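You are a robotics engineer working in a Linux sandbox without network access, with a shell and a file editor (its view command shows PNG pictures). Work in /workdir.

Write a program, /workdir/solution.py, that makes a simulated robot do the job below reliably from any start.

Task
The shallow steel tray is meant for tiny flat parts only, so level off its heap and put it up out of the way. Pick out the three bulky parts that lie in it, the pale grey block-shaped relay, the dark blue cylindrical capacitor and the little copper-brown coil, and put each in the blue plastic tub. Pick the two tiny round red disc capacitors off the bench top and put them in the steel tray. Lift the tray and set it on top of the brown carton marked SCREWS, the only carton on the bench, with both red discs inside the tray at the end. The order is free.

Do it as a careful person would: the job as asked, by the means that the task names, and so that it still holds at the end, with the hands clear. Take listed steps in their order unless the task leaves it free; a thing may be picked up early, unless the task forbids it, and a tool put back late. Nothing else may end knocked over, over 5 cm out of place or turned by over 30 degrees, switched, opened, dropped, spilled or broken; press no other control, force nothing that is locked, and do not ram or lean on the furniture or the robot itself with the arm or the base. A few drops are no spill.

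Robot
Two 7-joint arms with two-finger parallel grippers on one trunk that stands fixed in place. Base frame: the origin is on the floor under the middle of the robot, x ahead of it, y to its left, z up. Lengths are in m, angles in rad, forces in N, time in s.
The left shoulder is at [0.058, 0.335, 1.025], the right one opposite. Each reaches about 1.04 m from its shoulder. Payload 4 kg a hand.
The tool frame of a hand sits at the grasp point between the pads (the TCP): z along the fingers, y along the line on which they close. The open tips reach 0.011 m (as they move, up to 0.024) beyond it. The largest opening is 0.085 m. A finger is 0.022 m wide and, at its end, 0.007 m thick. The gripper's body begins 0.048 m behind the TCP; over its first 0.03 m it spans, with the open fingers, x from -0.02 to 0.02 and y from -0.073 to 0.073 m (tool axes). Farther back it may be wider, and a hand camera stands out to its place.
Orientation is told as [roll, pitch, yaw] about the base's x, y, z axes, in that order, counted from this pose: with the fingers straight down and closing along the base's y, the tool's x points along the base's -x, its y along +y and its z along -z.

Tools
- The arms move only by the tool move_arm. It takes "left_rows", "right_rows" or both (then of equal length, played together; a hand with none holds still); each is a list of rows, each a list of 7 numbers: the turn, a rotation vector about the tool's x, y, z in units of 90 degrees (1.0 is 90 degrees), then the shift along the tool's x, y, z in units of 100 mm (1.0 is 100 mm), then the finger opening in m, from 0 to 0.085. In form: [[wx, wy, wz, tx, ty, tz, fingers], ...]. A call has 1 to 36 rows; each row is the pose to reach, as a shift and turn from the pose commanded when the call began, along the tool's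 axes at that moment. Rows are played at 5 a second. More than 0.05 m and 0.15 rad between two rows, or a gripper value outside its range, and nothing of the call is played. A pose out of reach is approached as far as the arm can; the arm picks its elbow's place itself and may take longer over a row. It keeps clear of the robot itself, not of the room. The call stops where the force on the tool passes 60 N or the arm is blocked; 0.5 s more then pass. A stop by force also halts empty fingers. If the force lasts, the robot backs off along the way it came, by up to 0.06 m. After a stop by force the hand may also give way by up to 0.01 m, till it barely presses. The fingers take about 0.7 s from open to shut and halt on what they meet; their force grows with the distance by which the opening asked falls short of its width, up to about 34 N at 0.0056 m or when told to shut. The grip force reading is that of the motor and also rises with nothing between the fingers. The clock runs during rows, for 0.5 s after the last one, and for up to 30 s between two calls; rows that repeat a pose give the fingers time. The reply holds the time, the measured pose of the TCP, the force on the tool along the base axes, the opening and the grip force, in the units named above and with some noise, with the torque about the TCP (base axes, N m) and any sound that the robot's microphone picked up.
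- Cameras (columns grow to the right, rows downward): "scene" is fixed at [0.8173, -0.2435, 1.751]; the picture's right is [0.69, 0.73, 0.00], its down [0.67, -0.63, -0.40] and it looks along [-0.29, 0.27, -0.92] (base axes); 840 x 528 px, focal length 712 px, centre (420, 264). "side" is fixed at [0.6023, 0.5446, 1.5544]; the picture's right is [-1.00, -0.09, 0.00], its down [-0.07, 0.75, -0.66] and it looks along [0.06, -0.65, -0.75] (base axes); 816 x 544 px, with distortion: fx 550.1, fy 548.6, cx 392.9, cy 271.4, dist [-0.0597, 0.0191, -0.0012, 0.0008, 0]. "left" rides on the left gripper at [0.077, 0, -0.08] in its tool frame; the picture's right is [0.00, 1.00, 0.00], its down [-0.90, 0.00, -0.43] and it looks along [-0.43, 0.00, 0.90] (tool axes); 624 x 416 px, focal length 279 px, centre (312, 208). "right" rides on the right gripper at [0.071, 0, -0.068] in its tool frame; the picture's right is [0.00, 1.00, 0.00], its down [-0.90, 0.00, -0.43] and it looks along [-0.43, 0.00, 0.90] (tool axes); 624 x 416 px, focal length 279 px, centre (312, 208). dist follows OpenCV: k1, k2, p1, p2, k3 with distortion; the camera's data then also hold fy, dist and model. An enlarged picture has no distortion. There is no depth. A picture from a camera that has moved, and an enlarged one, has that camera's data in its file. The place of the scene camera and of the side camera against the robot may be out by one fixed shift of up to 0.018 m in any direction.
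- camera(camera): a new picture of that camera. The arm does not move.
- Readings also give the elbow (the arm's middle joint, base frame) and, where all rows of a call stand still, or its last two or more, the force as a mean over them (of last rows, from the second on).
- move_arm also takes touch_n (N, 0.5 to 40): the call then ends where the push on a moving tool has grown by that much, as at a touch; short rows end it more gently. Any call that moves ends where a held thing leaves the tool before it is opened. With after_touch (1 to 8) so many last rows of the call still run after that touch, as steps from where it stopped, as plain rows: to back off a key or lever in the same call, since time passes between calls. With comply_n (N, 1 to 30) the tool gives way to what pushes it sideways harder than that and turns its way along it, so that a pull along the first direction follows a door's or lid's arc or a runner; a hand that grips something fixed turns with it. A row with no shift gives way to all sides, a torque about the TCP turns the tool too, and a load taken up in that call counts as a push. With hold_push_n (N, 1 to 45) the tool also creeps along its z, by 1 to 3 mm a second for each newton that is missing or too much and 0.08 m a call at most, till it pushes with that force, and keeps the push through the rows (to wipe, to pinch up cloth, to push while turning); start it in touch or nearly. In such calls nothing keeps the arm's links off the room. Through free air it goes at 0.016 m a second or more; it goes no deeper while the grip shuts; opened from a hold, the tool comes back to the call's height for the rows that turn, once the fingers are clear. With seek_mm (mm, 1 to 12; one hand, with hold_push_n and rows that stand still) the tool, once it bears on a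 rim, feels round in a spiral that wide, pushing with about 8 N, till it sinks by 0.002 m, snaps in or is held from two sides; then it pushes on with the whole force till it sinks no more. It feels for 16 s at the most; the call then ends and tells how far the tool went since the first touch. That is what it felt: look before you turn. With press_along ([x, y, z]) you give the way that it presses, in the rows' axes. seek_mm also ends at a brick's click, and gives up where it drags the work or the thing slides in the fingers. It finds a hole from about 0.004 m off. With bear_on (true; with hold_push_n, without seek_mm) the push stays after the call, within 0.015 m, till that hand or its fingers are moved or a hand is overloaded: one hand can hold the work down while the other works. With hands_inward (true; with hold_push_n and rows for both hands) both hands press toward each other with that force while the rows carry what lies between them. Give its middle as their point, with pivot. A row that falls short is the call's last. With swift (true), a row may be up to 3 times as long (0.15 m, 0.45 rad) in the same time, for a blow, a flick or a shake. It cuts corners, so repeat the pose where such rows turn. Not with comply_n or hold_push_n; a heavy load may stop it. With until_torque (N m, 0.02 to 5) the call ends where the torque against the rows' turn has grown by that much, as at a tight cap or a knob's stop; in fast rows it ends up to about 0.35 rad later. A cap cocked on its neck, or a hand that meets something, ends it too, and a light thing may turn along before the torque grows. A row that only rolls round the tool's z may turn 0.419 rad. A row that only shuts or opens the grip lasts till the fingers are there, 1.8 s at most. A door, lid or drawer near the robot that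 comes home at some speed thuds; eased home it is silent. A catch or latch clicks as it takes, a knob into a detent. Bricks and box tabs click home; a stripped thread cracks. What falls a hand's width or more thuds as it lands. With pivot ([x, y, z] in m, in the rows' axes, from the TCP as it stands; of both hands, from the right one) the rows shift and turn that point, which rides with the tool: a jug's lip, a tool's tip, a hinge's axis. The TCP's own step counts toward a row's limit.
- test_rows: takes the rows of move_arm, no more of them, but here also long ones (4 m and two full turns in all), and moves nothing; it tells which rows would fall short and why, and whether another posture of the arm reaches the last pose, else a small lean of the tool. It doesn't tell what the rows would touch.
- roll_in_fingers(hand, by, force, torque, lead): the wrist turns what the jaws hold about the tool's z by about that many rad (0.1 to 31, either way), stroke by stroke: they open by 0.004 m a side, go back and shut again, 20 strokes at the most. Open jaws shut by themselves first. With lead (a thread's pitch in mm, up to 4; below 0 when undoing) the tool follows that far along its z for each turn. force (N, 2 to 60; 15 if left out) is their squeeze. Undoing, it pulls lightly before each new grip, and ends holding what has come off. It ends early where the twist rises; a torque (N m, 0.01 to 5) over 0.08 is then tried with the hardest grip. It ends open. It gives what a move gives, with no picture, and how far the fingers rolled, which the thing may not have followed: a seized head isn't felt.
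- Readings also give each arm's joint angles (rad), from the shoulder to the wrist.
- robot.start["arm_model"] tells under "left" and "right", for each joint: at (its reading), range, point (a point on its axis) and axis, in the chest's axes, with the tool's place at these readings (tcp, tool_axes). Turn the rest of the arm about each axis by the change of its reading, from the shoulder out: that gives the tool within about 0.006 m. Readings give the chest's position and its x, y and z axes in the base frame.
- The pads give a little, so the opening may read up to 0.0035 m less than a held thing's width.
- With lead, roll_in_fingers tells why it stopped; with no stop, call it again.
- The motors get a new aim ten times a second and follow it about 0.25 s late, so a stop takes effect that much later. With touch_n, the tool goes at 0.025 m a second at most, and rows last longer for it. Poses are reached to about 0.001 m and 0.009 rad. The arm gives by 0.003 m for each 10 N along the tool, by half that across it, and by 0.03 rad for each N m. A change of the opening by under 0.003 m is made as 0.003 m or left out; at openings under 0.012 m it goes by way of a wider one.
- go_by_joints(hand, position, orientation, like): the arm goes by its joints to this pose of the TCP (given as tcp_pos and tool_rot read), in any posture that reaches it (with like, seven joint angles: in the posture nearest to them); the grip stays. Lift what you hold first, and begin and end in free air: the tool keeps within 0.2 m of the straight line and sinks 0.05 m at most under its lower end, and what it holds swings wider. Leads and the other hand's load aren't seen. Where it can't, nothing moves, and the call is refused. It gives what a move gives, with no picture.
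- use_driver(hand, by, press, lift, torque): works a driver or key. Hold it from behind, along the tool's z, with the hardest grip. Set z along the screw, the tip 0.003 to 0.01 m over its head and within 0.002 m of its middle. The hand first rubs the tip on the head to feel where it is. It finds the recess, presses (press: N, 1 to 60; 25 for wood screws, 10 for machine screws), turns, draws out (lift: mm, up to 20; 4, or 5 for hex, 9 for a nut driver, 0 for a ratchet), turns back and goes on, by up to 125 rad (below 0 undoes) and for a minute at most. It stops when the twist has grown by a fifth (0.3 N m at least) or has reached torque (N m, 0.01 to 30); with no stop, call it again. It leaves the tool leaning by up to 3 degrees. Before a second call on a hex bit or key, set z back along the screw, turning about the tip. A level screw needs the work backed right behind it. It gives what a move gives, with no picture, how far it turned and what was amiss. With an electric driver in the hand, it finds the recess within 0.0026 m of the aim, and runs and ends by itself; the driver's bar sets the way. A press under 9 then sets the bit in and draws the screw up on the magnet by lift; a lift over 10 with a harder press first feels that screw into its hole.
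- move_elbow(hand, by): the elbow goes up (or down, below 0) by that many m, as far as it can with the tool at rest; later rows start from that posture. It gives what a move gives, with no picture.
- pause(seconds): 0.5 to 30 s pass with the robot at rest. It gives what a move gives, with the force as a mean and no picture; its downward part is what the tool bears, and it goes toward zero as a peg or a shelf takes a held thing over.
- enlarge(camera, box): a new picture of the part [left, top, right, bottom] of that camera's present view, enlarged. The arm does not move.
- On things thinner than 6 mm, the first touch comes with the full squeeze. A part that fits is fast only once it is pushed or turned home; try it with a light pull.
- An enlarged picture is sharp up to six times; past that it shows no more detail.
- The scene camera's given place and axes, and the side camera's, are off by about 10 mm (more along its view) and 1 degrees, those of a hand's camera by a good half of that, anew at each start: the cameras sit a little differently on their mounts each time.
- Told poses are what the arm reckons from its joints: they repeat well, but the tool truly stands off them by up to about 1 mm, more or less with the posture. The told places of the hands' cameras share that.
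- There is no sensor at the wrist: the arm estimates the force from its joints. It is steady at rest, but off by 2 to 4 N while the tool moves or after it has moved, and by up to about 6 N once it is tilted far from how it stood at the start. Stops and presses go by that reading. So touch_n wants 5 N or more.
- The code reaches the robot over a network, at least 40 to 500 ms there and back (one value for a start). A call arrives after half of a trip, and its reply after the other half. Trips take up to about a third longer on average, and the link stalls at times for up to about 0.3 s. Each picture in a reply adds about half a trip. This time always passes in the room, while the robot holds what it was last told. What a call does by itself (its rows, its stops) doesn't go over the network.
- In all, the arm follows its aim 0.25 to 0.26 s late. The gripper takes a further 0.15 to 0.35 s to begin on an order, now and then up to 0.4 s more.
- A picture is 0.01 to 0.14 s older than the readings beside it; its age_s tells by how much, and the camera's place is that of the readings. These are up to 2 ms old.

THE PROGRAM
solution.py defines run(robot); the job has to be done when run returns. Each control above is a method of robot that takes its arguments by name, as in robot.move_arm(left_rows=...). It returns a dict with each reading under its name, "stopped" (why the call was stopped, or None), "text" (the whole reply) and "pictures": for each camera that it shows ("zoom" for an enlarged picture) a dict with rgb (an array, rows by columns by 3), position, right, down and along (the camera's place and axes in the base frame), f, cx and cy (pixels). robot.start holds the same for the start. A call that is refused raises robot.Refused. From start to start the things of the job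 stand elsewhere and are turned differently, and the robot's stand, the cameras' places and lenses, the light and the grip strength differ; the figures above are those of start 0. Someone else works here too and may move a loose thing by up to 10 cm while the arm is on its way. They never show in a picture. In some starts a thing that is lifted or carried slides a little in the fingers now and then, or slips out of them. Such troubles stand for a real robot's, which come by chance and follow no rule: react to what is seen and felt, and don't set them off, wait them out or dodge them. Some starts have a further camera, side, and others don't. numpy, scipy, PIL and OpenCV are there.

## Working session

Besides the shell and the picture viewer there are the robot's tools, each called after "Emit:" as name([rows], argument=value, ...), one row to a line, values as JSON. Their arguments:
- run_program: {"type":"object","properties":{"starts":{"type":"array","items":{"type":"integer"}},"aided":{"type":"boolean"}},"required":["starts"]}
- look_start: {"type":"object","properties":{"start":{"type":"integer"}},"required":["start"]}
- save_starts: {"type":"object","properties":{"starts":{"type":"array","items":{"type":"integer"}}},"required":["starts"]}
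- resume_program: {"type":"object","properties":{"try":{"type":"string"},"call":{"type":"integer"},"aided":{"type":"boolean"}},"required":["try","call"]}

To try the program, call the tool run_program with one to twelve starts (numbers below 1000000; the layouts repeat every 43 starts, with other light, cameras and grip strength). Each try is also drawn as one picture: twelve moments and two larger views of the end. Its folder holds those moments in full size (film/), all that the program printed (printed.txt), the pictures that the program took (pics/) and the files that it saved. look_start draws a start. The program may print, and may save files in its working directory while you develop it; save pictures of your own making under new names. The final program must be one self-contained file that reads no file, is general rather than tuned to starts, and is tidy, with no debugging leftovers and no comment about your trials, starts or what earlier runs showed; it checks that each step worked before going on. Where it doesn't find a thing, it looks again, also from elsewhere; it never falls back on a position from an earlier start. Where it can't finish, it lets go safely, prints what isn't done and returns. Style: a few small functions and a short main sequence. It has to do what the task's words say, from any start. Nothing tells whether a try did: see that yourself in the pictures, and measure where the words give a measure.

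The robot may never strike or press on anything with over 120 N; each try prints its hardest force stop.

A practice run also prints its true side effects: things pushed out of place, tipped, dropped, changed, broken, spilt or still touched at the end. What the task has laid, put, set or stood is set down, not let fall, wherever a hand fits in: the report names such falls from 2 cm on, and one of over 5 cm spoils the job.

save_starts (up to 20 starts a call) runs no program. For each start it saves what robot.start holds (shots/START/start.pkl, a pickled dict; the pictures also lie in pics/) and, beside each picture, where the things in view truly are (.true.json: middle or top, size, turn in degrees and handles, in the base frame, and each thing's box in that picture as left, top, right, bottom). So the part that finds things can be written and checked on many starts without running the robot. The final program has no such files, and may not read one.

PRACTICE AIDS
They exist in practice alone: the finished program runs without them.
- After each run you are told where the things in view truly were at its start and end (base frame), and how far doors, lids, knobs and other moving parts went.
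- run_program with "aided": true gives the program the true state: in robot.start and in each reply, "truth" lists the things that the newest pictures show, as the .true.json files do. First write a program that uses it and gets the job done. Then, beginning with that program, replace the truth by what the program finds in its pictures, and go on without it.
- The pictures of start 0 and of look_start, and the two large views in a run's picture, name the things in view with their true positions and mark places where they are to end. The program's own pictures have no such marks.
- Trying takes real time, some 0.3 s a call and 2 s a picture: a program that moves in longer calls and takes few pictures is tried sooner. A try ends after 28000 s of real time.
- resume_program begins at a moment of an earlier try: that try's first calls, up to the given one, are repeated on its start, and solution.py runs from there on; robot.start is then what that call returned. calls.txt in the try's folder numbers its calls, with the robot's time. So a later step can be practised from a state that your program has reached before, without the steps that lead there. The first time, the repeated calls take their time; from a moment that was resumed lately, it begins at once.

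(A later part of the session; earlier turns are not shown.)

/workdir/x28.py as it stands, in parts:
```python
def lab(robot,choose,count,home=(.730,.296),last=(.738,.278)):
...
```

```bash
cd /workdir && cat runs/029_start273/out.txt | cut -c1-330; cat xr2.py
```

```text
0 {'kind': 'rec', 'op': 0.0155, 'sq': [0.0055], 'press': 0.5, 'rel': 0, 'res': 'OK', 'T': (-0.3), 'e2': [0.8, -0.0, -0.1], 'dy': 0, 'F': 0.3, 'w': 7.2, 'g': 4.8, 'w2': 7.2, 'g2': 4.5, 'tilt': 2, 'tilt2': 2, 'mv': 2.4, 'turn': -3, 'at': [0.736, 0.281], 'time': 29}
1 {'kind': 'side', 'rel': 10, 'lean': 32, 'c': 1.6, 'op': 0.0155, 'sq': [0.0055], 'press': 2.5, 'res': 'OK', 'T': (0.0), 'e2': [0.9, -0.5, 0.1], 'dy': 0, 'F': 0.7, 'w': 6.8, 'g': 3.6, 'w2': 6.8, 'g2': 2.9, 'tilt': 2, 'tilt2': 2, 'mv': 0.2, 'turn': 8, 'at': [0.729, 0.294], 'time': 47}
2 {'kind': 'side', 'rel': 10, 'lean': 24, 'c': 2.5, 'op': 0.0155, 'sq': [0.0125, 0.0093, 0.0058], 'press': 2.5, 'res': 'OK', 'T': (-0.0), 'e2': [1.5, -0.4, -0.1], 'dy': 0, 'F': 3.6, 'w': 6.8, 'g': 6.0, 'w2': 6.8, 'g2': 5.5, 'tilt': 2, 'tilt2': 2, 'mv': 0.5, 'turn': 9, 'at': [0.73, 0.296], 'time': 73}
3 {'kind': 'side', 'rel': 0, 'lean': 32, 'c': 7.3, 'op': 0.0155, 'sq': [0.0055], 'press': 2.5, 'res': 'OK', 'T': (0.0), 'e2': [0.5, 0.6, 0.0], 'dy': 0, 'F': 1.8, 'w': 7.6, 'g': 6.3, 'w2': 7.6, 'g2': 5.8, 'tilt': 2, 'tilt2': 2, 'mv': 1.1, 'turn': 0, 'at': [0.73, 0.296], 'time': 90}
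4 {'kind': 'side', 'rel': -30, 'lean': 30, 'c': 1.4, 'op': 0.02, 'sq': [0.0055], 'press': 2.5, 'res': 'OK', 'T': (-0.2), 'e2': [0.6, 0.3, 0.0], 'dy': 0, 'F': 2.9, 'w': 6.8, 'g': 20.1, 'w2': 6.8, 'g2': 19.9, 'tilt': 2, 'tilt2': 2, 'mv': 1.6, 'turn': -31, 'at': [0.731, 0.296], 'time': 113}
5 {'kind': 'side', 'rel': -30, 'lean': 37, 'c': 1.3, 'op': 0.02, 'sq': [0.0055], 'press': 0.5, 'res': 'lift', 'T': (-0.3), 'e2': [1.8, -1.0, 0.0], 'dy': 0, 'F': 1.5, 'w': 8.8, 'g': 9.0, 'w2': 0, 'g2': 0, 'tilt': 2, 'tilt2': 2, 'mv': 0.8, 'turn': -24, 'at': [0.728, 0.297], 'time': 125}
6 {'kind': 'side', 'rel': 30, 'lean': 45, 'c': 6.6, 'op': 0.02, 'sq': [0.0055], 'press': 2.5, 'res': 'OK', 'T': (0.0), 'e2': [2.1, 1.0, 0.0], 'dy': 0, 'F': 5.8, 'w': 8.5, 'g': 9.7, 'w2': 8.5, 'g2': 8.7, 'tilt': 2, 'tilt2': 2, 'mv': 1.6, 'turn': 10, 'at': [0.728, 0.297], 'time': 144}
7 {'kind': 'side', 'rel': 0, 'lean': 42, 'c': 7.2, 'op': 0.0155, 'sq': [0.0055], 'press': 2.5, 'res': 'OK', 'T': (-0.2), 'e2': [2.9, 1.2, 0.0], 'dy': 0, 'F': 3.7, 'w': 7.9, 'g': 5.7, 'w2': 7.9, 'g2': 6.0, 'tilt': 2, 'tilt2': 2, 'mv': 0.0, 'turn': 2, 'at': [0.729, 0.296], 'time': 166}
8 {'kind': 'side', 'rel': 0, 'lean': 32, 'c': 7.3, 'op': 0.0155, 'sq': [0.0055], 'press': 2.5, 'res': 'OK', 'T': (0.3), 'e2': [0.4, -0.5, 0.0], 'dy': 0, 'F': 2.8, 'w': 7.6, 'g': 5.4, 'w2': 7.6, 'g2': 4.8, 'tilt': 2, 'tilt2': 2, 'mv': 1.0, 'turn': 1, 'at': [0.73, 0.296], 'time': 186}
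9 {'kind': 'side', 'rel': 10, 'lean': 32, 'c': 5.6, 'op': 0.0155, 'sq': [0.0055], 'press': 2.5, 'res': 'OK', 'T': (0.2), 'e2': [0.8, 0.0, -0.1], 'dy': 0, 'F': 5.0, 'w': 7.2, 'g': 4.9, 'w2': 7.2, 'g2': 5.7, 'tilt': 2, 'tilt2': 2, 'mv': 1.0, 'turn': 5, 'at': [0.73, 0.297], 'time': 206}
10 {'kind': 'side', 'rel': 0, 'lean': 42, 'c': 6.5, 'op': 0.0155, 'sq': [0.0055], 'press': 2.5, 'res': 'OK', 'T': (-0.3), 'e2': [2.6, 0.5, 0.0], 'dy': 0, 'F': 5.5, 'w': 7.9, 'g': 5.7, 'w2': 7.9, 'g2': 5.2, 'tilt': 2, 'tilt2': 2, 'mv': 1.8, 'turn': 0, 'at': [0.73, 0.295], 'time': 225}
11 {'kind': 'side', 'rel': -30, 'lean': 30, 'c': 0.6, 'op': 0.02, 'sq': [0.0125, 0.0093, 0.0058], 'press': 0.5, 'res': 'miss', 'T': (-0.3), 'e2': [0.1, -0.1, 0.3], 'dy': 0, 'F': 0.3, 'w': 5.2, 'g': 0.1, 'w2': 0, 'g2': 0, 'tilt': 2, 'tilt2': 2, 'mv': 81.8, 'turn': -94, 'at': [0.731, 0.294], 'time': 249}
12 {'kind': 'rec', 'op': 0.019999999999999997, 'sq': [0.0055], 'press': 0.5, 'rel': 20, 'res': 'OK', 'T': (-0.3), 'e2': [0.4, 0.4, -0.2], 'dy': 0, 'F': -0.4, 'w': 9.5, 'g': 9.3, 'w2': 9.5, 'g2': 8.9, 'tilt': 2, 'tilt2': 2, 'mv': 0.4, 'turn': 3, 'at': [0.809, 0.272], 'time': 282}
13 {'kind': 'side', 'rel': 20, 'lean': 30, 'c': 1.0, 'op': 0.02, 'sq': [0.0055], 'press': 2.5, 'res': 'OK', 'T': (0.1), 'e2': [2.0, 0.9, -0.1], 'dy': 0, 'F': 2.6, 'w': 9.2, 'g': 17.1, 'w2': 9.2, 'g2': 17.0, 'tilt': 2, 'tilt2': 2, 'mv': 1.5, 'turn': 16, 'at': [0.731, 0.296], 'time': 303}
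14 {'kind': 'side', 'rel': -30, 'lean': 30, 'c': 0.3, 'op': 0.02, 'sq': [0.0125, 0.0093, 0.0058], 'press': 0.5, 'res': 'miss', 'T': (0.2), 'e2': [0.3, -0.4, 0.0], 'dy': 0, 'F': 2.8, 'w': 5.6, 'g': 0.2, 'w2': 0, 'g2': 0, 'tilt': 2, 'tilt2': 2, 'mv': 6.2, 'turn': -13, 'at': [0.731, 0.296], 'time': 318}
15 {'kind': 'side', 'rel': 10, 'lean': 42, 'c': 7.5, 'op': 0.0155, 'sq': [0.0055], 'press': 0.5, 'res': 'OK', 'T': (0.2), 'e2': [0.5, -0.6, 0.0], 'dy': 0, 'F': -0.1, 'w': 7.6, 'g': 4.4, 'w2': 7.2, 'g2': 4.4, 'tilt': 2, 'tilt2': 2, 'mv': 2.0, 'turn': 6, 'at': [0.737, 0.298], 'time': 339}
16 {'kind': 'side', 'rel': -30, 'lean': 45, 'c': 8.2, 'op': 0.02, 'sq': [0.0055], 'press': 0.5, 'res': 'OK', 'T': (-0.3), 'e2': [1.7, -0.8, 0.0], 'dy': 0, 'F': 0.8, 'w': 8.5, 'g': 16.5, 'w2': 8.5, 'g2': 16.5, 'tilt': 2, 'tilt2': 2, 'mv': 2.4, 'turn': -11, 'at': [0.73, 0.294], 'time': 362}
17 {'kind': 'side', 'rel': 20, 'lean': 37, 'c': 0.9, 'op': 0.02, 'sq': [0.0125, 0.0093, 0.0058], 'press': 0.5, 'res': 'lift', 'T': (0.2), 'e2': [-0.1, -0.0, 0.0], 'dy': 0, 'F': -0.3, 'w': 9.5, 'g': 13.4, 'w2': 0, 'g2': 0, 'tilt': 2, 'tilt2': 2, 'mv': 4.0, 'turn': 26, 'at': [0.728, 0.297], 'time': 383}
18 {'kind': 'side', 'rel': 0, 'lean': 16, 'c': -1.1, 'op': 0.0155, 'sq': [0.0055], 'press': 0.5, 'res': 'OK', 'T': (-0.0), 'e2': [0.0, -0.5, 0.0], 'dy': 0, 'F': 1.4, 'w': 9.2, 'g': 8.3, 'w2': 9.2, 'g2': 7.9, 'tilt': 2, 'tilt2': 2, 'mv': 0.2, 'turn': 3, 'at': [0.727, 0.3], 'time': 411}
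19 {'kind': 'side', 'rel': 10, 'lean': 0, 'c': 6.6, 'op': 0.0155, 'sq': [0.0125, 0.0093, 0.0058], 'press': 0.5, 'along': 8, 'res': 'miss', 'T': (0.1), 'e2': [0.6, -0.1, 0.0], 'dy': 0, 'F': 1.1, 'w': 4.0, 'g': 12.1, 'w2': 0, 'g2': 0, 'tilt': 2, 'tilt2': 178, 'mv': 12.0, 'turn': 28, 'at': [0.73, 0.296], 'time': 428}
20 {'kind': 'side', 'rel': 0, 'lean': 16, 'c': 6.2, 'op': 0.0155, 'sq': [0.0125, 0.0093, 0.0058], 'press': 2.5, 'res': 'OK', 'T': (0.1), 'e2': [0.5, 0.2, -0.1], 'dy': 0, 'F': 3.4, 'w': 7.6, 'g': 11.5, 'w2': 7.6, 'g2': 11.6, 'tilt': 178, 'tilt2': 178, 'mv': 0.7, 'turn': 1, 'at': [0.719, 0.29], 'time': 456}
21 {'kind': 'side', 'rel': 30, 'lean': 45, 'c': 6.8, 'op': 0.02, 'sq': [0.0125, 0.0093, 0.0058], 'press': 2.5, 'res': 'miss', 'T': (0.0), 'e2': [2.3, 1.8, -0.3], 'dy': 0, 'F': 2.9, 'w': 4.9, 'g': 0.1, 'w2': 0, 'g2': 0, 'tilt': 178, 'tilt2': 178, 'mv': 8.8, 'turn': -132, 'at': [0.73, 0.296], 'time': 477}
22 {'kind': 'side', 'rel': 180, 'lean': 8, 'c': 6.2, 'op': 0.0155, 'sq': [0.0125, 0.0093, 0.0058], 'press': 0.5, 'along': 3, 'res': 'OK', 'T': (-0.1), 'e2': [-0.7, 0.1, -0.1], 'dy': 0, 'F': -0.6, 'w': 8.5, 'g': 16.3, 'w2': 7.9, 'g2': 15.2, 'tilt': 178, 'tilt2': 178, 'mv': 0.8, 'turn': 1, 'at': [0.727, 0.305], 'time': 516}
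23 {'kind': 'side', 'rel': 170, 'lean': 8, 'c': 7.8, 'op': 0.0155, 'sq': [0.0055], 'press': 2.5, 'along': 3, 'res': 'OK', 'T': (-0.2), 'e2': [-0.5, -0.3, -0.1], 'dy': 0, 'F': 4.0, 'w': 8.5, 'g': 9.0, 'w2': 7.9, 'g2': 7.9, 'tilt': 178, 'tilt2': 178, 'mv': 5.0, 'turn': 20, 'at': [0.73, 0.295], 'time': 544}
24 {'kind': 'side', 'rel': 190, 'lean': 0, 'c': -1.3, 'op': 0.0155, 'sq': [0.0055], 'press': 2.5, 'along': 8, 'res': 'OK', 'T': (-0.1), 'e2': [-0.1, -0.9, 0.0], 'dy': 0, 'F': 2.9, 'w': 9.2, 'g': 8.6, 'w2': 9.2, 'g2': 8.4, 'tilt': 178, 'tilt2': 178, 'mv': 1.6, 'turn': 8, 'at': [0.734, 0.293], 'time': 569}
25 {'kind': 'side', 'rel': 160, 'lean': 45, 'c': 1.0, 'op': 0.02, 'sq': [0.0125, 0.0093, 0.0058], 'press': 2.5, 'res': 'miss', 'T': (-0.4), 'e2': [-2.3, 0.5, -0.1], 'dy': 0, 'F': 3.4, 'w': 3.2, 'g': 1.1, 'w2': 0, 'g2': 0, 'tilt': 178, 'tilt2': 178, 'mv': 11.4, 'turn': -4, 'at': [0.729, 0.295], 'time': 592}
26 {'kind': 'side', 'rel': 180, 'lean': 42, 'c': 0.1, 'op': 0.0155, 'sq': [0.0125, 0.0093, 0.0058], 'press': 0.5, 'res': 'OK', 'T': (-0.4), 'e2': [-1.8, -1.0, 0.0], 'dy': 0, 'F': 1.1, 'w': 9.2, 'g': 14.2, 'w2': 9.2, 'g2': 14.2, 'tilt': 178, 'tilt2': 178, 'mv': 0.8, 'turn': -2, 'at': [0.72, 0.302], 'time': 622}
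27 {'kind': 'side', 'rel': 210, 'lean': 45, 'c': 2.2, 'op': 0.02, 'sq': [0.0055], 'press': 0.5, 'res': 'OK', 'T': (0.0), 'e2': [-0.7, -0.5, -0.1], 'dy': 0, 'F': 1.2, 'w': 8.8, 'g': 11.7, 'w2': 8.8, 'g2': 11.0, 'tilt': 178, 'tilt2': 178, 'mv': 1.3, 'turn': 27, 'at': [0.731, 0.296], 'time': 658}
28 {'kind': 'side', 'rel': 170, 'lean': 8, 'c': 8.4, 'op': 0.0155, 'sq': [0.0055], 'press': 0.5, 'along': 3, 'res': 'OK', 'T': (-0.4), 'e2': [-0.6, -0.1, 0.0], 'dy': 0, 'F': 0.2, 'w': 7.9, 'g': 8.5, 'w2': 7.9, 'g2': 8.0, 'tilt': 178, 'tilt2': 178, 'mv': 2.0, 'turn': -10, 'at': [0.73, 0.297], 'time': 689}
29 {'kind': 'side', 'rel': 180, 'lean': 8, 'c': 8.4, 'op': 0.0155, 'sq': [0.0055], 'press': 2.5, 'along': 3, 'res': 'OK', 'T': (-0.3), 'e2': [-0.7, -0.3, -0.1], 'dy': 0, 'F': 4.3, 'w': 8.5, 'g': 6.7, 'w2': 8.5, 'g2': 6.3, 'tilt': 178, 'tilt2': 178, 'mv': 0.9, 'turn': 1, 'at': [0.73, 0.294], 'time': 723}
30 {'kind': 'side', 'rel': 190, 'lean': 0, 'c': -1.1, 'op': 0.0155, 'sq': [0.0055], 'press': 2.5, 'along': 8, 'res': 'shake', 'T': (-0.3), 'e2': [-0.5, 0.0, 0.0], 'dy': 0, 'F': 2.4, 'w': 9.2, 'g': 17.2, 'w2': 0, 'g2': 0, 'tilt': 178, 'tilt2': 2, 'mv': 8.3, 'turn': 67, 'at': [0.73, 0.297], 'time': 746}
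31 {'kind': 'side', 'rel': 170, 'lean': 24, 'c': 1.3, 'op': 0.0155, 'sq': [0.0125, 0.0093, 0.0058], 'press': 0.5, 'res': 'OK', 'T': (-0.2), 'e2': [-0.7, 0.6, 0.0], 'dy': 0, 'F': 1.7, 'w': 9.2, 'g': 13.3, 'w2': 8.8, 'g2': 14.3, 'tilt': 2, 'tilt2': 178, 'mv': 21.0, 'turn': 42, 'at': [0.721, 0.298], 'time': 791}
32 {'kind': 'rec', 'op': 0.0155, 'sq': [0.0055], 'press': 0.5, 'rel': -180, 'res': 'lift', 'T': (-0.5), 'e2': [-1.0, -0.3, -0.1], 'dy': 0, 'F': 2.1, 'w': 7.9, 'g': 6.1, 'w2': 0, 'g2': 0, 'tilt': 178, 'tilt2': 178, 'mv': 0.6, 'turn': -3, 'at': [0.725, 0.275], 'time': 827}
33 {'kind': 'rec', 'op': 0.0155, 'sq': [0.0055], 'press': 0.5, 'rel': 170, 'res': 'lift', 'T': (-0.4), 'e2': [-1.0, -0.4, 0.0], 'dy': 0, 'F': 2.9, 'w': 8.5, 'g': 18.0, 'w2': 0, 'g2': 0, 'tilt': 178, 'tilt2': 178, 'mv': 0.8, 'turn': -8, 'at': [0.724, 0.275], 'time': 859}
34 {'kind': 'rec', 'op': 0.0155, 'sq': [0.0055], 'press': 0.5, 'rel': 175, 'res': 'lift', 'T': (-0.1), 'e2': [-0.2, 0.1, 0.0], 'dy': 0, 'F': 1.3, 'w': 9.2, 'g': 8.8, 'w2': 0, 'g2': 0, 'tilt': 178, 'tilt2': 178, 'mv': 0.4, 'turn': -2, 'at': [0.726, 0.275], 'time': 894}
35 bad touch 94.9 {'kind': 'rec', 'op': 0.024, 'sq': [0.012], 'press': 0.5, 'rel': 95}
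36 {'kind': 'rec', 'op': 0.024, 'sq': [0.012], 'press': 0.5, 'rel': -85, 'res': 'OK', 'T': (-0.5), 'e2': [0.1, -0.9, 0.0], 'dy': 0, 'F': -0.8, 'w': 16.4, 'g': 12.2, 'w2': 16.4, 'g2': 11.5, 'tilt': 178, 'tilt2': 178, 'mv': 0.4, 'turn': 0, 'at': [0.725, 0.276], 'time': 968}
37 bad touch 49.5 {'kind': 'side', 'rel': 160, 'lean': 30, 'c': 7.0, 'op': 0.02, 'sq': [0.0125, 0.0093, 0.0058], 'press': 2.5}
38 {'kind': 'side', 'rel': 210, 'lean': 37, 'c': 7.9, 'op': 0.02, 'sq': [0.0055], 'press': 2.5, 'res': 'OK', 'T': (-0.5), 'e2': [-1.2, -0.5, -0.1], 'dy': 0, 'F': 2.5, 'w': 7.6, 'g': 5.6, 'w2': 7.6, 'g2': 5.8, 'tilt': 178, 'tilt2': 178, 'mv': 4.0, 'turn': 32, 'at': [0.729, 0.295], 'time': 1016}
39 {'kind': 'side', 'rel': 170, 'lean': 24, 'c': 1.3, 'op': 0.0155, 'sq': [0.0125, 0.0093, 0.0058], 'press': 2.5, 'res': 'lift', 'T': (-0.2), 'e2': [-0.6, -0.1, -0.1], 'dy': 0, 'F': 2.9, 'w': 9.2, 'g': 13.7, 'w2': 0, 'g2': 0, 'tilt': 178, 'tilt2': 178, 'mv': 5.9, 'turn': -24, 'at': [0.732, 0.3], 'time': 1044}
40 {'kind': 'side', 'rel': 200, 'lean': 30, 'c': -1.0, 'op': 0.02, 'sq': [0.0125, 0.0093, 0.0058], 'press': 0.5, 'res': 'miss', 'T': (-0.4), 'e2': [-0.9, -0.3, -0.1], 'dy': 0, 'F': 1.0, 'w': 4.3, 'g': 0.0, 'w2': 0, 'g2': 0, 'tilt': 178, 'tilt2': 2, 'mv': 70.6, 'turn': 59, 'at': [0.729, 0.294], 'time': 1077}
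41 bad touch 29.4 {'kind': 'rec', 'op': 0.0155, 'sq': [0.0055], 'press': 0.5, 'rel': -170}
42 {'kind': 'rec', 'op': 0.0155, 'sq': [0.0055], 'press': 0.5, 'rel': 175, 'res': 'lift', 'T': (1.6), 'e2': [0.6, -0.1, -0.2], 'dy': 0, 'F': 1.1, 'w': 6.5, 'g': 3.1, 'w2': 0, 'g2': 0, 'tilt': 2, 'tilt2': 2, 'mv': 1.5, 'turn': 7, 'at': [0.659, 0.307], 'time': 1148}
44 {'kind': 'rec', 'op': 0.0155, 'sq': [0.0055], 'press': 0.5, 'rel': -175, 'res': 'lift', 'T': (1.4), 'e2': [0.9, 0.3, -0.2], 'dy': 0, 'F': 1.0, 'w': 6.5, 'g': 3.9, 'w2': 0, 'g2': 0, 'tilt': 2, 'tilt2': 2, 'mv': 1.0, 'turn': 3, 'at': [0.658, 0.307], 'time': 1215}
45 bad touch 29.5 {'kind': 'rec', 'op': 0.013, 'sq': [0.0055], 'press': 0.5, 'rel': -175}
disc gone
import sys,glob,collections,numpy as np
R=[]
for a in sys.argv[1:]:
  for f in sorted(glob.glob(f'runs/{a}_*/out.txt')):
    for l in open(f):
        if "'res'" in l: R.append(dict(eval(l[l.index('{'):]),run=f[5:-8]))
G=collections.defaultdict(list)
for r in R:
    if r['kind']!='side': continue
    sk=abs((r['rel']+90)%180-90); steep=abs(r['rel'])>90
    r['s']=r['spot']*1000+r['e2'][0]*(-1 if steep else 1)
    G[steep,sk].append(r)
for k in sorted(G):
    print('steep' if k[0] else 'shall',k[1],'%d/%d'%(sum(r['res']=='OK' for r in G[k]),len(G[k])),*['%s%.1f/%d'%({'OK':'Y','miss':'M','lift':'L','shake':'S'}[r['res']],r['s'],r['lean'])+('(%.0f)'%r['w'] if r['res']=='OK' else '[%s]'%(r['mv'] and int(r['mv']))) for r in sorted(G[k],key=lambda r:r['s'])])
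```

```bash
cd /workdir && cat > choose28.py <<'E'


def choose(rng):
    pick=lambda *a:a[rng.integers(len(a))]
    skew=pick(0,0,0,10,10,20,30); lean=pick(8,16,24,32,42) if skew<=10 else pick(30,37,45)
    c=rng.uniform(-1.5,2) if rng.random()<.5 else rng.uniform(5,8.5)
    t=dict(kind='side',rel=pick(0,180)+skew*pick(-1,1),lean=lean,c=round(float(c),1),op=.0155 if skew<=10 else .02,sq=pick([.0055],[.0042]),press=pick(.5,2.5))
    if lean<10: t['along']=pick(0,3,6)
    return t
def run(robot): lab(robot,choose,85)
E
cat src/[a-d]_*.py x28.py choose28.py > solution.py; python3 -m py_compile solution.py
```

```text
(no output)
```

Emit:
run_program(starts=[316,359,402,445,488,531], aided=true)

```text
start 316: the program ran to its end; ended at 2368 s after 1386 calls; force stops 0; side effects: none; picture: runs/030_start316/film.png
truly, at the start (base frame, m): relay middle [0.77, -0.01, 0.775], turned 180.0 degrees; blue parts tub middle [0.84, -0.175, 0.78], turned -150.0 degrees; capacitor middle [0.692, -0.006, 0.771], turned -90.0 degrees; choke coil middle [0.734, -0.012, 0.77], turned 180.0 degrees; disc capacitor middle [0.738, 0.278, 0.762], turned -53.0 degrees; parts tray middle [0.73, -0.01, 0.77], turned 175.0 degrees; disc capacitor middle [0.793, 0.08, 0.762], turned 63.0 degrees; spares box middle [0.64, -0.201, 0.805], turned 12.0 degrees; far socket switch middle [0.573, 0.345, 0.798], turned to -10.0 degrees (shut -10.0, open 10.0); black plug adapter middle [0.564, 0.401, 0.812], turned -120.0 degrees; iron rest middle [0.615, 0.12, 0.782], turned -92.0 degrees; middle socket switch middle [0.596, 0.383, 0.798], turned to -10.0 degrees (shut -10.0, open 10.0); heat sink middle [0.624, 0.284, 0.775], turned -130.0 degrees; extension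 board middle [0.579, 0.392, 0.778], turned -120.0 degrees; orange iron plug middle [0.59, 0.434, 0.808], turned -120.0 degrees; near socket switch middle [0.617, 0.419, 0.798], turned to -10.0 degrees (shut -10.0, open 10.0)
truly, at the end (base frame, m): relay middle [0.77, -0.01, 0.775], turned 180.0 degrees; blue parts tub middle [0.84, -0.175, 0.78], turned -150.0 degrees; capacitor middle [0.692, -0.006, 0.771], turned -90.0 degrees; choke coil middle [0.734, -0.012, 0.77], turned 180.0 degrees; disc capacitor middle [0.734, 0.298, 0.762], turned 22.0 degrees; parts tray middle [0.73, -0.01, 0.77], turned 175.0 degrees; disc capacitor middle [0.793, 0.08, 0.762], turned 63.0 degrees; spares box middle [0.64, -0.201, 0.805], turned 12.0 degrees; black jumper wire middle [0.727, 0.303, 0.761]; screw middle [0.673, 0.315, 0.762], turned 130.0 degrees; red slider middle [0.702, 0.354, 0.774], slid to 0.0 (shut 0.0, open 0.012); diode middle [0.767, 0.289, 0.761], turned -170.0 degrees; slide switch middle [0.701, 0.352, 0.765], turned -92.0 degrees; resistor middle [0.731, 0.347, 0.761], turned -86.0 degrees; screw middle [0.674, 0.345, 0.762], turned 60.0 degrees; screw middle [0.774, 0.26, 0.762], turned 44.0 degrees
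truly, parts that move: far socket switch turns from -10 (shut) to 10 (open) degrees: -10 at the start, -10 to -10 on the way, -10 at the end; middle socket switch turns from -10 (shut) to 10 (open) degrees: -10 at the start, -10 to -10 on the way, -10 at the end; near socket switch turns from -10 (shut) to 10 (open) degrees: -10 at the start, -10 to -10 on the way, -10 at the end; tester switch turns from -10 (shut) to 10 (open) degrees: -10 at the start, -10 to -10 on the way, -10 at the end; sprung battery contact slides from 0 (shut) to 4 (open) mm: -0 at the start, -0 to -0 on the way, -0 at the end; black test button slides from 0 (shut) to 1 (open) mm: -0 at the start, -0 to -0 on the way, -0 at the end; red slider slides from 0 (shut) to 12 (open) mm: -0 at the start, -0 to -0 on the way, 0 at the end

start 359: the program ran to its end; ended at 1516 s after 916 calls; force stops 0; side effects: none; picture: runs/030_start359/film.png
truly, at the start (base frame, m): relay middle [0.77, -0.01, 0.775], turned 180.0 degrees; blue parts tub middle [0.84, -0.175, 0.78], turned -150.0 degrees; capacitor middle [0.692, -0.006, 0.771], turned -90.0 degrees; choke coil middle [0.734, -0.012, 0.77], turned 180.0 degrees; disc capacitor middle [0.738, 0.278, 0.762], turned -53.0 degrees; parts tray middle [0.73, -0.01, 0.77], turned 175.0 degrees; disc capacitor middle [0.793, 0.08, 0.762], turned 63.0 degrees; spares box middle [0.64, -0.201, 0.805], turned 12.0 degrees; iron rest middle [0.615, 0.12, 0.782], turned -92.0 degrees; far socket switch middle [0.573, 0.345, 0.798], turned to -10.0 degrees (shut -10.0, open 10.0); heat sink middle [0.624, 0.284, 0.775], turned -130.0 degrees; black plug adapter middle [0.564, 0.401, 0.812], turned -120.0 degrees; middle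 socket switch middle [0.596, 0.383, 0.798], turned to -10.0 degrees (shut -10.0, open 10.0); AV line tester middle [0.73, 0.15, 0.777], turned -176.0 degrees; extension board middle [0.579, 0.392, 0.778], turned -120.0 degrees; orange iron plug middle [0.59, 0.434, 0.808], turned -120.0 degrees
truly, at the end (base frame, m): relay middle [0.77, -0.01, 0.775], turned 180.0 degrees; blue parts tub middle [0.84, -0.175, 0.78], turned -150.0 degrees; capacitor middle [0.692, -0.006, 0.771], turned -90.0 degrees; choke coil middle [0.734, -0.012, 0.77], turned 180.0 degrees; disc capacitor middle [0.732, 0.3, 0.762], turned 50.0 degrees; parts tray middle [0.73, -0.01, 0.77], turned 175.0 degrees; disc capacitor middle [0.793, 0.08, 0.762], turned 63.0 degrees; spares box middle [0.64, -0.201, 0.805], turned 12.0 degrees; red slider middle [0.705, 0.353, 0.774], slid to -0.0 (shut 0.0, open 0.012); screw middle [0.673, 0.315, 0.762], turned 130.0 degrees; black jumper wire middle [0.722, 0.308, 0.761]; slide switch middle [0.704, 0.351, 0.765], turned -94.0 degrees; diode middle [0.671, 0.331, 0.761], turned -60.0 degrees; heat sink middle [0.624, 0.284, 0.775], turned -130.0 degrees; screw middle [0.674, 0.345, 0.762], turned 60.0 degrees; resistor middle [0.725, 0.348, 0.761], turned -100.0 degrees
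truly, parts that move: far socket switch turns from -10 (shut) to 10 (open) degrees: -10 at the start, -10 to -10 on the way, -10 at the end; middle socket switch turns from -10 (shut) to 10 (open) degrees: -10 at the start, -10 to -10 on the way, -10 at the end; tester switch turns from -10 (shut) to 10 (open) degrees: -10 at the start, -10 to -10 on the way, -10 at the end; sprung battery contact slides from 0 (shut) to 4 (open) mm: -0 at the start, -0 to -0 on the way, -0 at the end; black test button slides from 0 (shut) to 1 (open) mm: -0 at the start, -0 to -0 on the way, -0 at the end; red slider slides from 0 (shut) to 12 (open) mm: -0 at the start, -0 to -0 on the way, -0 at the end

start 402: the program ran to its end; ended at 1031 s after 634 calls; force stops 0; side effects: none; picture: runs/030_start402/film.png
truly, at the start (base frame, m): relay middle [0.77, -0.01, 0.775], turned 180.0 degrees; blue parts tub middle [0.84, -0.175, 0.78], turned -150.0 degrees; capacitor middle [0.692, -0.006, 0.771], turned -90.0 degrees; choke coil middle [0.734, -0.012, 0.77], turned 180.0 degrees; disc capacitor middle [0.738, 0.278, 0.762], turned -53.0 degrees; parts tray middle [0.73, -0.01, 0.77], turned 175.0 degrees; disc capacitor middle [0.793, 0.08, 0.762], turned 63.0 degrees; spares box middle [0.64, -0.201, 0.805], turned 12.0 degrees; far socket switch middle [0.573, 0.345, 0.798], turned to -10.0 degrees (shut -10.0, open 10.0); iron rest middle [0.615, 0.12, 0.782], turned -92.0 degrees; black plug adapter middle [0.564, 0.401, 0.812], turned -120.0 degrees; heat sink middle [0.624, 0.284, 0.775], turned -130.0 degrees; middle socket switch middle [0.596, 0.383, 0.798], turned to -10.0 degrees (shut -10.0, open 10.0); extension board middle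 [0.579, 0.392, 0.778], turned -120.0 degrees; orange iron plug middle [0.59, 0.434, 0.808], turned -120.0 degrees; screw middle [0.673, 0.315, 0.762], turned 130.0 degrees
truly, at the end (base frame, m): relay middle [0.77, -0.01, 0.775], turned 180.0 degrees; blue parts tub middle [0.84, -0.175, 0.78], turned -150.0 degrees; capacitor middle [0.692, -0.006, 0.771], turned -90.0 degrees; choke coil middle [0.734, -0.012, 0.77], turned 180.0 degrees; disc capacitor middle [0.725, 0.295, 0.762], turned -51.0 degrees; parts tray middle [0.73, -0.01, 0.77], turned 175.0 degrees; disc capacitor middle [0.793, 0.08, 0.762], turned 63.0 degrees; spares box middle [0.64, -0.201, 0.805], turned 12.0 degrees; screw middle [0.674, 0.316, 0.762], turned 122.0 degrees; red slider middle [0.707, 0.36, 0.774], slid to 0.0 (shut 0.0, open 0.012); heat sink middle [0.624, 0.284, 0.775], turned -130.0 degrees; diode middle [0.671, 0.331, 0.761], turned -60.0 degrees; black jumper wire middle [0.723, 0.308, 0.761]; screw middle [0.674, 0.345, 0.762], turned 60.0 degrees; slide switch middle [0.705, 0.358, 0.765], turned -94.0 degrees; resistor middle [0.725, 0.348, 0.761], turned -100.0 degrees
truly, parts that move: far socket switch turns from -10 (shut) to 10 (open) degrees: -10 at the start, -10 to -10 on the way, -10 at the end; middle socket switch turns from -10 (shut) to 10 (open) degrees: -10 at the start, -10 to -10 on the way, -10 at the end; tester switch turns from -10 (shut) to 10 (open) degrees: -10 at the start, -10 to -10 on the way, -10 at the end; sprung battery contact slides from 0 (shut) to 4 (open) mm: -0 at the start, -0 to -0 on the way, -0 at the end; black test button slides from 0 (shut) to 1 (open) mm: -0 at the start, -0 to -0 on the way, -0 at the end; red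 slider slides from 0 (shut) to 12 (open) mm: -0 at the start, -0 to -0 on the way, 0 at the end; near socket switch turns from -10 (shut) to 10 (open) degrees: -10 at the start, -10 to -10 on the way, -10 at the end

start 445: the program ran to its end; ended at 2163 s after 1348 calls; force stops 0; side effects: none; picture: runs/030_start445/film.png
truly, at the start (base frame, m): relay middle [0.77, -0.01, 0.775], turned -180.0 degrees; blue parts tub middle [0.84, -0.175, 0.78], turned -150.0 degrees; capacitor middle [0.692, -0.006, 0.771], turned -90.0 degrees; choke coil middle [0.734, -0.012, 0.77], turned -180.0 degrees; disc capacitor middle [0.738, 0.278, 0.762], turned -53.0 degrees; parts tray middle [0.73, -0.01, 0.77], turned 175.0 degrees; disc capacitor middle [0.793, 0.08, 0.762], turned 63.0 degrees; spares box middle [0.64, -0.201, 0.805], turned 12.0 degrees; far socket switch middle [0.573, 0.345, 0.798], turned to -10.0 degrees (shut -10.0, open 10.0); black plug adapter middle [0.564, 0.401, 0.812], turned -120.0 degrees; middle socket switch middle [0.595, 0.383, 0.798], turned to -10.0 degrees (shut -10.0, open 10.0); heat sink middle [0.624, 0.284, 0.775], turned -130.0 degrees; orange iron plug middle [0.59, 0.434, 0.808], turned -120.0 degrees; extension board middle [0.578, 0.393, 0.778], turned -120.0 degrees; iron rest middle [0.615, 0.12, 0.782], turned -92.0 degrees; near socket switch middle [0.616, 0.419, 0.798], turned to -10.0 degrees (shut -10.0, open 10.0)
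truly, at the end (base frame, m): relay middle [0.77, -0.01, 0.775], turned -180.0 degrees; blue parts tub middle [0.84, -0.175, 0.78], turned -150.0 degrees; capacitor middle [0.692, -0.006, 0.771], turned -90.0 degrees; choke coil middle [0.734, -0.012, 0.77], turned -180.0 degrees; disc capacitor middle [0.735, 0.298, 0.762], turned -20.0 degrees; parts tray middle [0.73, -0.01, 0.77], turned 175.0 degrees; disc capacitor middle [0.793, 0.08, 0.762], turned 63.0 degrees; spares box middle [0.64, -0.201, 0.805], turned 12.0 degrees; black jumper wire middle [0.722, 0.308, 0.761]; red slider middle [0.704, 0.354, 0.774], slid to 0.0 (shut 0.0, open 0.012); diode middle [0.767, 0.29, 0.761], turned -170.0 degrees; resistor middle [0.725, 0.348, 0.761], turned -100.0 degrees; disc capacitor middle [0.748, 0.344, 0.762], turned -110.0 degrees; slide switch middle [0.703, 0.352, 0.765], turned -93.0 degrees; screw middle [0.673, 0.315, 0.762], turned 130.0 degrees; screw middle [0.774, 0.261, 0.762], turned 40.0 degrees
truly, parts that move: far socket switch turns from -10 (shut) to 10 (open) degrees: -10 at the start, -10 to -10 on the way, -10 at the end; middle socket switch turns from -10 (shut) to 10 (open) degrees: -10 at the start, -10 to -10 on the way, -10 at the end; near socket switch turns from -10 (shut) to 10 (open) degrees: -10 at the start, -10 to -10 on the way, -10 at the end; tester switch turns from -10 (shut) to 10 (open) degrees: -10 at the start, -10 to -10 on the way, -10 at the end; sprung battery contact slides from 0 (shut) to 4 (open) mm: -0 at the start, -0 to -0 on the way, -0 at the end; black test button slides from 0 (shut) to 1 (open) mm: -0 at the start, -0 to -0 on the way, -0 at the end; red slider slides from 0 (shut) to 12 (open) mm: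 -0 at the start, -0 to -0 on the way, 0 at the end

start 488: the program ran to its end; ended at 2046 s after 1368 calls; force stops 0; side effects: none; picture: runs/030_start488/film.png
truly, at the start (base frame, m): relay middle [0.77, -0.01, 0.775], turned 180.0 degrees; blue parts tub middle [0.84, -0.175, 0.78], turned -150.0 degrees; capacitor middle [0.692, -0.006, 0.771], turned -90.0 degrees; choke coil middle [0.734, -0.012, 0.77], turned 180.0 degrees; disc capacitor middle [0.738, 0.278, 0.762], turned -53.0 degrees; parts tray middle [0.73, -0.01, 0.77], turned 175.0 degrees; disc capacitor middle [0.793, 0.08, 0.762], turned 63.0 degrees; spares box middle [0.64, -0.201, 0.805], turned 12.0 degrees; far socket switch middle [0.573, 0.345, 0.798], turned to -10.0 degrees (shut -10.0, open 10.0); black plug adapter middle [0.564, 0.401, 0.812], turned -120.0 degrees; heat sink middle [0.624, 0.284, 0.775], turned -130.0 degrees; iron rest middle [0.615, 0.12, 0.782], turned -92.0 degrees; middle socket switch middle [0.596, 0.383, 0.798], turned to -10.0 degrees (shut -10.0, open 10.0); extension board middle [0.579, 0.392, 0.778], turned -120.0 degrees; orange iron plug middle [0.59, 0.434, 0.808], turned -120.0 degrees; near socket switch middle [0.617, 0.419, 0.798], turned to -10.0 degrees (shut -10.0, open 10.0)
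truly, at the end (base frame, m): relay middle [0.77, -0.01, 0.775], turned 180.0 degrees; blue parts tub middle [0.84, -0.175, 0.78], turned -150.0 degrees; capacitor middle [0.692, -0.006, 0.771], turned -90.0 degrees; choke coil middle [0.734, -0.012, 0.77], turned 180.0 degrees; disc capacitor middle [0.728, 0.3, 0.762], turned 115.0 degrees; parts tray middle [0.73, -0.01, 0.77], turned 175.0 degrees; disc capacitor middle [0.793, 0.08, 0.762], turned 63.0 degrees; spares box middle [0.64, -0.201, 0.805], turned 12.0 degrees; red slider middle [0.705, 0.353, 0.774], slid to 0.0 (shut 0.0, open 0.012); screw middle [0.673, 0.315, 0.762], turned 130.0 degrees; black jumper wire middle [0.723, 0.305, 0.761]; diode middle [0.671, 0.331, 0.761], turned -60.0 degrees; heat sink middle [0.624, 0.284, 0.775], turned -130.0 degrees; slide switch middle [0.704, 0.351, 0.765], turned -94.0 degrees; screw middle [0.674, 0.345, 0.762], turned 60.0 degrees; resistor middle [0.725, 0.348, 0.761], turned -100.0 degrees
truly, parts that move: far socket switch turns from -10 (shut) to 10 (open) degrees: -10 at the start, -10 to -10 on the way, -10 at the end; middle socket switch turns from -10 (shut) to 10 (open) degrees: -10 at the start, -10 to -10 on the way, -10 at the end; near socket switch turns from -10 (shut) to 10 (open) degrees: -10 at the start, -10 to -10 on the way, -10 at the end; tester switch turns from -10 (shut) to 10 (open) degrees: -10 at the start, -10 to -10 on the way, -10 at the end; sprung battery contact slides from 0 (shut) to 4 (open) mm: -0 at the start, -0 to -0 on the way, -0 at the end; black test button slides from 0 (shut) to 1 (open) mm: -0 at the start, -0 to -0 on the way, -0 at the end; red slider slides from 0 (shut) to 12 (open) mm: -0 at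 the start, -0 to -0 on the way, 0 at the end

start 531: the program ran to its end; ended at 421 s after 260 calls; force stops 0; side effects: none; picture: runs/030_start531/film.png
truly, at the start (base frame, m): relay middle [0.77, -0.01, 0.775], turned 180.0 degrees; blue parts tub middle [0.84, -0.175, 0.78], turned -150.0 degrees; capacitor middle [0.692, -0.006, 0.771], turned -90.0 degrees; choke coil middle [0.734, -0.012, 0.77], turned 180.0 degrees; disc capacitor middle [0.738, 0.278, 0.762], turned -53.0 degrees; parts tray middle [0.73, -0.01, 0.77], turned 175.0 degrees; disc capacitor middle [0.793, 0.08, 0.762], turned 63.0 degrees; spares box middle [0.64, -0.201, 0.805], turned 12.0 degrees; far socket switch middle [0.573, 0.345, 0.798], turned to -10.0 degrees (shut -10.0, open 10.0); iron rest middle [0.615, 0.12, 0.782], turned -92.0 degrees; black plug adapter middle [0.564, 0.401, 0.812], turned -120.0 degrees; heat sink middle [0.624, 0.284, 0.775], turned -130.0 degrees; middle socket switch middle [0.596, 0.383, 0.798], turned to -10.0 degrees (shut -10.0, open 10.0); extension board middle [0.579, 0.392, 0.778], turned -120.0 degrees; orange iron plug middle [0.59, 0.434, 0.808], turned -120.0 degrees; AV line tester middle [0.73, 0.15, 0.777], turned -176.0 degrees
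truly, at the end (base frame, m): relay middle [0.77, -0.01, 0.775], turned 180.0 degrees; blue parts tub middle [0.84, -0.175, 0.78], turned -150.0 degrees; capacitor middle [0.692, -0.006, 0.771], turned -90.0 degrees; choke coil middle [0.734, -0.012, 0.77], turned 180.0 degrees; disc capacitor middle [0.621, 0.222, 0.762], turned -45.0 degrees; parts tray middle [0.73, -0.01, 0.77], turned 175.0 degrees; disc capacitor middle [0.793, 0.08, 0.762], turned 63.0 degrees; spares box middle [0.64, -0.201, 0.805], turned 12.0 degrees; red slider middle [0.705, 0.353, 0.774], slid to -0.0 (shut 0.0, open 0.012); screw middle [0.673, 0.315, 0.762], turned 130.0 degrees; black jumper wire middle [0.722, 0.308, 0.761]; heat sink middle [0.624, 0.284, 0.775], turned -130.0 degrees; diode middle [0.671, 0.331, 0.761], turned -60.0 degrees; slide switch middle [0.704, 0.351, 0.765], turned -94.0 degrees; screw middle [0.674, 0.345, 0.762], turned 60.0 degrees; resistor middle [0.725, 0.348, 0.761], turned -100.0 degrees
truly, parts that move: far socket switch turns from -10 (shut) to 10 (open) degrees: -10 at the start, -10 to -10 on the way, -10 at the end; middle socket switch turns from -10 (shut) to 10 (open) degrees: -10 at the start, -10 to -10 on the way, -10 at the end; tester switch turns from -10 (shut) to 10 (open) degrees: -10 at the start, -10 to -10 on the way, -10 at the end; sprung battery contact slides from 0 (shut) to 4 (open) mm: -0 at the start, -0 to -0 on the way, -0 at the end; black test button slides from 0 (shut) to 1 (open) mm: -0 at the start, -0 to -0 on the way, -0 at the end; red slider slides from 0 (shut) to 12 (open) mm: -0 at the start, -0 to -0 on the way, -0 at the end
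```

```bash
cd /workdir && cat > xr3.py <<'E'
import sys,glob,collections,numpy as np
R=[]
for a in sys.argv[1:]:
  for f in sorted(glob.glob(f'runs/{a}_*/out.txt')):
    n=0
    for l in open(f):
        if "'res'" in l:
            r=dict(eval(l[l.index('{'):]),run=f[5:-8])
            if len(r['sq'])==1: R.append(r); n+=1
    print(f,n,sum(r['res']=='OK' for r in R[len(R)-n:]))
S=[r for r in R if r['kind']=='side']
for r in S:
    r['sk']=abs((r['rel']+90)%180-90); r['steep']=abs(r['rel'])>90; r['body']=r['c']<3.5
    r['ce']=r['c']+r['e2'][0]
def tab(*keys):
    G=collections.defaultdict(list)
    for r in S: G[tuple(k(r) if callable(k) else r[k] for k in keys)].append(r)
    print(keys)
    for k in sorted(G):
        g=G[k]; print('  ',k,'%d/%d'%(sum(r['res']=='OK' for r in g),len(g)),dict(collections.Counter(r['res'] for r in g if r['res']!='OK')),'flings',[r['mv'] for r in g if r['res']!='OK' and (r['mv'] is None or r['mv']>15)])
if __name__=='__main__':
    tab('body','steep'); tab('body','sk'); tab('body','lean'); tab('body','press'); tab('body',lambda r:r['sq'][0]); tab('steep',lambda r:round(r['ce'])); tab('body','steep',lambda r:r['tilt']>90)
E
python3 xr3.py 029 030
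```

```text
runs/029_start273/out.txt 28 21
runs/030_start316/out.txt 85 40
runs/030_start359/out.txt 57 47
runs/030_start402/out.txt 34 15
runs/030_start445/out.txt 84 62
runs/030_start488/out.txt 83 61
runs/030_start531/out.txt 16 15
('body', 'steep')
   (False, False) 93/114 {'miss': 9, 'shake': 3, 'lift': 9} flings [28.8, 57.1, 39.8, 26.0, 39.5, None]
   (False, True) 32/43 {'miss': 5, 'lift': 4, 'shake': 2} flings [39.7]
   (True, False) 71/101 {'lift': 20, 'shake': 6, 'miss': 4} flings [73.0, 29.9, 20.0, 39.8, 33.0, 46.1]
   (True, True) 26/53 {'shake': 7, 'lift': 8, 'miss': 12} flings [35.2, 19.2, 86.8, 17.3, 39.0, 51.7, 35.9, 45.7, 46.8, 18.8]
('body', 'sk')
   (False, 0) 58/67 {'miss': 4, 'lift': 3, 'shake': 2} flings [57.1, None]
   (False, 10) 33/49 {'miss': 6, 'shake': 3, 'lift': 7} flings [39.7, 39.8, 26.0]
   (False, 20) 21/26 {'lift': 3, 'miss': 2} flings [39.5]
   (False, 30) 13/15 {'miss': 2} flings [28.8]
   (True, 0) 43/57 {'shake': 5, 'lift': 7, 'miss': 2} flings [73.0, 19.2, 39.0, 51.7, 35.9]
   (True, 10) 36/53 {'shake': 5, 'lift': 8, 'miss': 4} flings [86.8, 29.9, 45.7, 33.0, 46.8]
   (True, 20) 7/17 {'lift': 7, 'shake': 1, 'miss': 2} flings [35.2]
   (True, 30) 11/27 {'lift': 6, 'miss': 8, 'shake': 2} flings [17.3, 20.0, 39.8, 46.1, 18.8]
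('body', 'lean')
   (False, 8) 17/26 {'miss': 4, 'lift': 4, 'shake': 1} flings [39.8, None]
   (False, 16) 13/17 {'miss': 2, 'lift': 2} flings []
   (False, 24) 15/20 {'miss': 1, 'lift': 3, 'shake': 1} flings []
   (False, 30) 9/11 {'miss': 1, 'lift': 1} flings []
   (False, 32) 24/27 {'shake': 3} flings [39.7, 57.1, 26.0]
   (False, 37) 14/18 {'lift': 2, 'miss': 2} flings [28.8, 39.5]
   (False, 42) 22/26 {'lift': 1, 'miss': 3} flings []
   (False, 45) 11/12 {'miss': 1} flings []
   (True, 0) 1/2 {'shake': 1} flings []
   (True, 8) 17/24 {'lift': 5, 'shake': 2} flings [33.0]
   (True, 16) 16/21 {'shake': 2, 'lift': 3} flings [73.0, 86.8, 35.9]
   (True, 24) 11/18 {'shake': 1, 'miss': 3, 'lift': 3} flings [19.2, 45.7]
   (True, 30) 5/11 {'lift': 3, 'miss': 3} flings [17.3]
   (True, 32) 15/23 {'shake': 3, 'lift': 3, 'miss': 2} flings [39.0, 51.7, 46.8]
   (True, 37) 6/15 {'lift': 5, 'shake': 2, 'miss': 2} flings [35.2, 20.0, 39.8]
   (True, 42) 19/22 {'shake': 1, 'miss': 1, 'lift': 1} flings [29.9]
   (True, 45) 7/18 {'lift': 5, 'miss': 5, 'shake': 1} flings [46.1, 18.8]
('body', 'press')
   (False, 0.5) 50/64 {'miss': 6, 'lift': 6, 'shake': 2} flings [28.8, 26.0, 39.5]
   (False, 2.5) 75/93 {'miss': 8, 'lift': 7, 'shake': 3} flings [39.7, 57.1, 39.8, None]
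   (True, 0.5) 46/70 {'lift': 12, 'shake': 6, 'miss': 6} flings [35.2, 29.9, 20.0, 33.0, 46.1, 18.8]
   (True, 2.5) 51/84 {'shake': 7, 'lift': 16, 'miss': 10} flings [73.0, 19.2, 86.8, 17.3, 39.0, 51.7, 35.9, 45.7, 39.8, 46.8]
('body', <function <lambda> at 0x7fe48575d1c0>)
   (False, 0.0042) 50/68 {'miss': 8, 'lift': 6, 'shake': 4} flings [28.8, 39.7, 57.1, 39.8, 26.0, 39.5, None]
   (False, 0.0055) 75/89 {'lift': 7, 'miss': 6, 'shake': 1} flings []
   (True, 0.0042) 47/77 {'lift': 11, 'shake': 7, 'miss': 12} flings [73.0, 35.2, 17.3, 51.7, 20.0, 45.7, 39.8, 33.0, 46.8, 46.1, 18.8]
   (True, 0.0055) 50/77 {'lift': 17, 'shake': 6, 'miss': 4} flings [19.2, 86.8, 29.9, 39.0, 35.9]
('steep', <function <lambda> at 0x7fe48575d120>)
   (False, -2) 0/2 {'miss': 2} flings []
   (False, -1) 7/9 {'shake': 1, 'lift': 1} flings [73.0]
   (False, 0) 18/26 {'lift': 6, 'miss': 1, 'shake': 1} flings [39.8, 33.0]
   (False, 1) 17/21 {'lift': 3, 'shake': 1} flings [29.9]
   (False, 2) 22/30 {'lift': 5, 'shake': 3} flings [20.0, 46.1]
   (False, 3) 5/8 {'lift': 3} flings []
   (False, 4) 1/3 {'lift': 2} flings []
   (False, 5) 3/4 {'miss': 1} flings []
   (False, 6) 14/18 {'miss': 2, 'lift': 1, 'shake': 1} flings [28.8, 26.0]
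   (False, 7) 24/28 {'miss': 1, 'lift': 3} flings [39.5]
   (False, 8) 30/36 {'miss': 2, 'lift': 3, 'shake': 1} flings [None]
   (False, 9) 15/17 {'miss': 1, 'lift': 1} flings []
   (False, 10) 6/7 {'shake': 1} flings [57.1]
   (False, 11) 2/4 {'miss': 2} flings [39.8]
   (False, 12) 0/1 {'lift': 1} flings []
   (False, 13) 0/1 {'miss': 1} flings []
   (True, -3) 0/2 {'miss': 2} flings [18.8]
   (True, -2) 2/11 {'shake': 3, 'miss': 6} flings [19.2, 17.3, 39.0, 45.7]
   (True, -1) 9/14 {'shake': 1, 'lift': 3, 'miss': 1} flings [35.2, 46.8]
   (True, 0) 8/13 {'lift': 5} flings [86.8]
   (True, 1) 6/12 {'miss': 3, 'shake': 3} flings [51.7, 35.9]
   (True, 2) 2/2 {} flings []
   (True, 3) 3/4 {'miss': 1} flings []
   (True, 4) 3/6 {'lift': 3} flings []
   (True, 5) 3/6 {'miss': 2, 'shake': 1} flings [39.7]
   (True, 6) 9/11 {'miss': 1, 'lift': 1} flings []
   (True, 7) 6/6 {} flings []
   (True, 8) 6/7 {'shake': 1} flings []
   (True, 9) 1/1 {} flings []
   (True, 10) 0/1 {'miss': 1} flings []
('body', 'steep', <function <lambda> at 0x7fe48575d120>)
   (False, False, False) 86/100 {'miss': 5, 'shake': 3, 'lift': 6} flings [28.8, 57.1, 26.0, 39.5, None]
   (False, False, True) 7/14 {'miss': 4, 'lift': 3} flings [39.8]
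   (False, True, False) 17/23 {'miss': 2, 'shake': 2, 'lift': 2} flings [39.7]
   (False, True, True) 15/20 {'miss': 3, 'lift': 2} flings []
   (True, False, False) 68/89 {'lift': 16, 'shake': 4, 'miss': 1} flings [73.0, 39.8, 33.0, 46.1]
   (True, False, True) 3/12 {'shake': 2, 'miss': 3, 'lift': 4} flings [29.9, 20.0]
   (True, True, False) 18/32 {'miss': 8, 'lift': 4, 'shake': 2} flings [35.9, 46.8, 18.8]
   (True, True, True) 8/21 {'shake': 5, 'lift': 4, 'miss': 4} flings [35.2, 19.2, 86.8, 17.3, 39.0, 51.7, 45.7]
```

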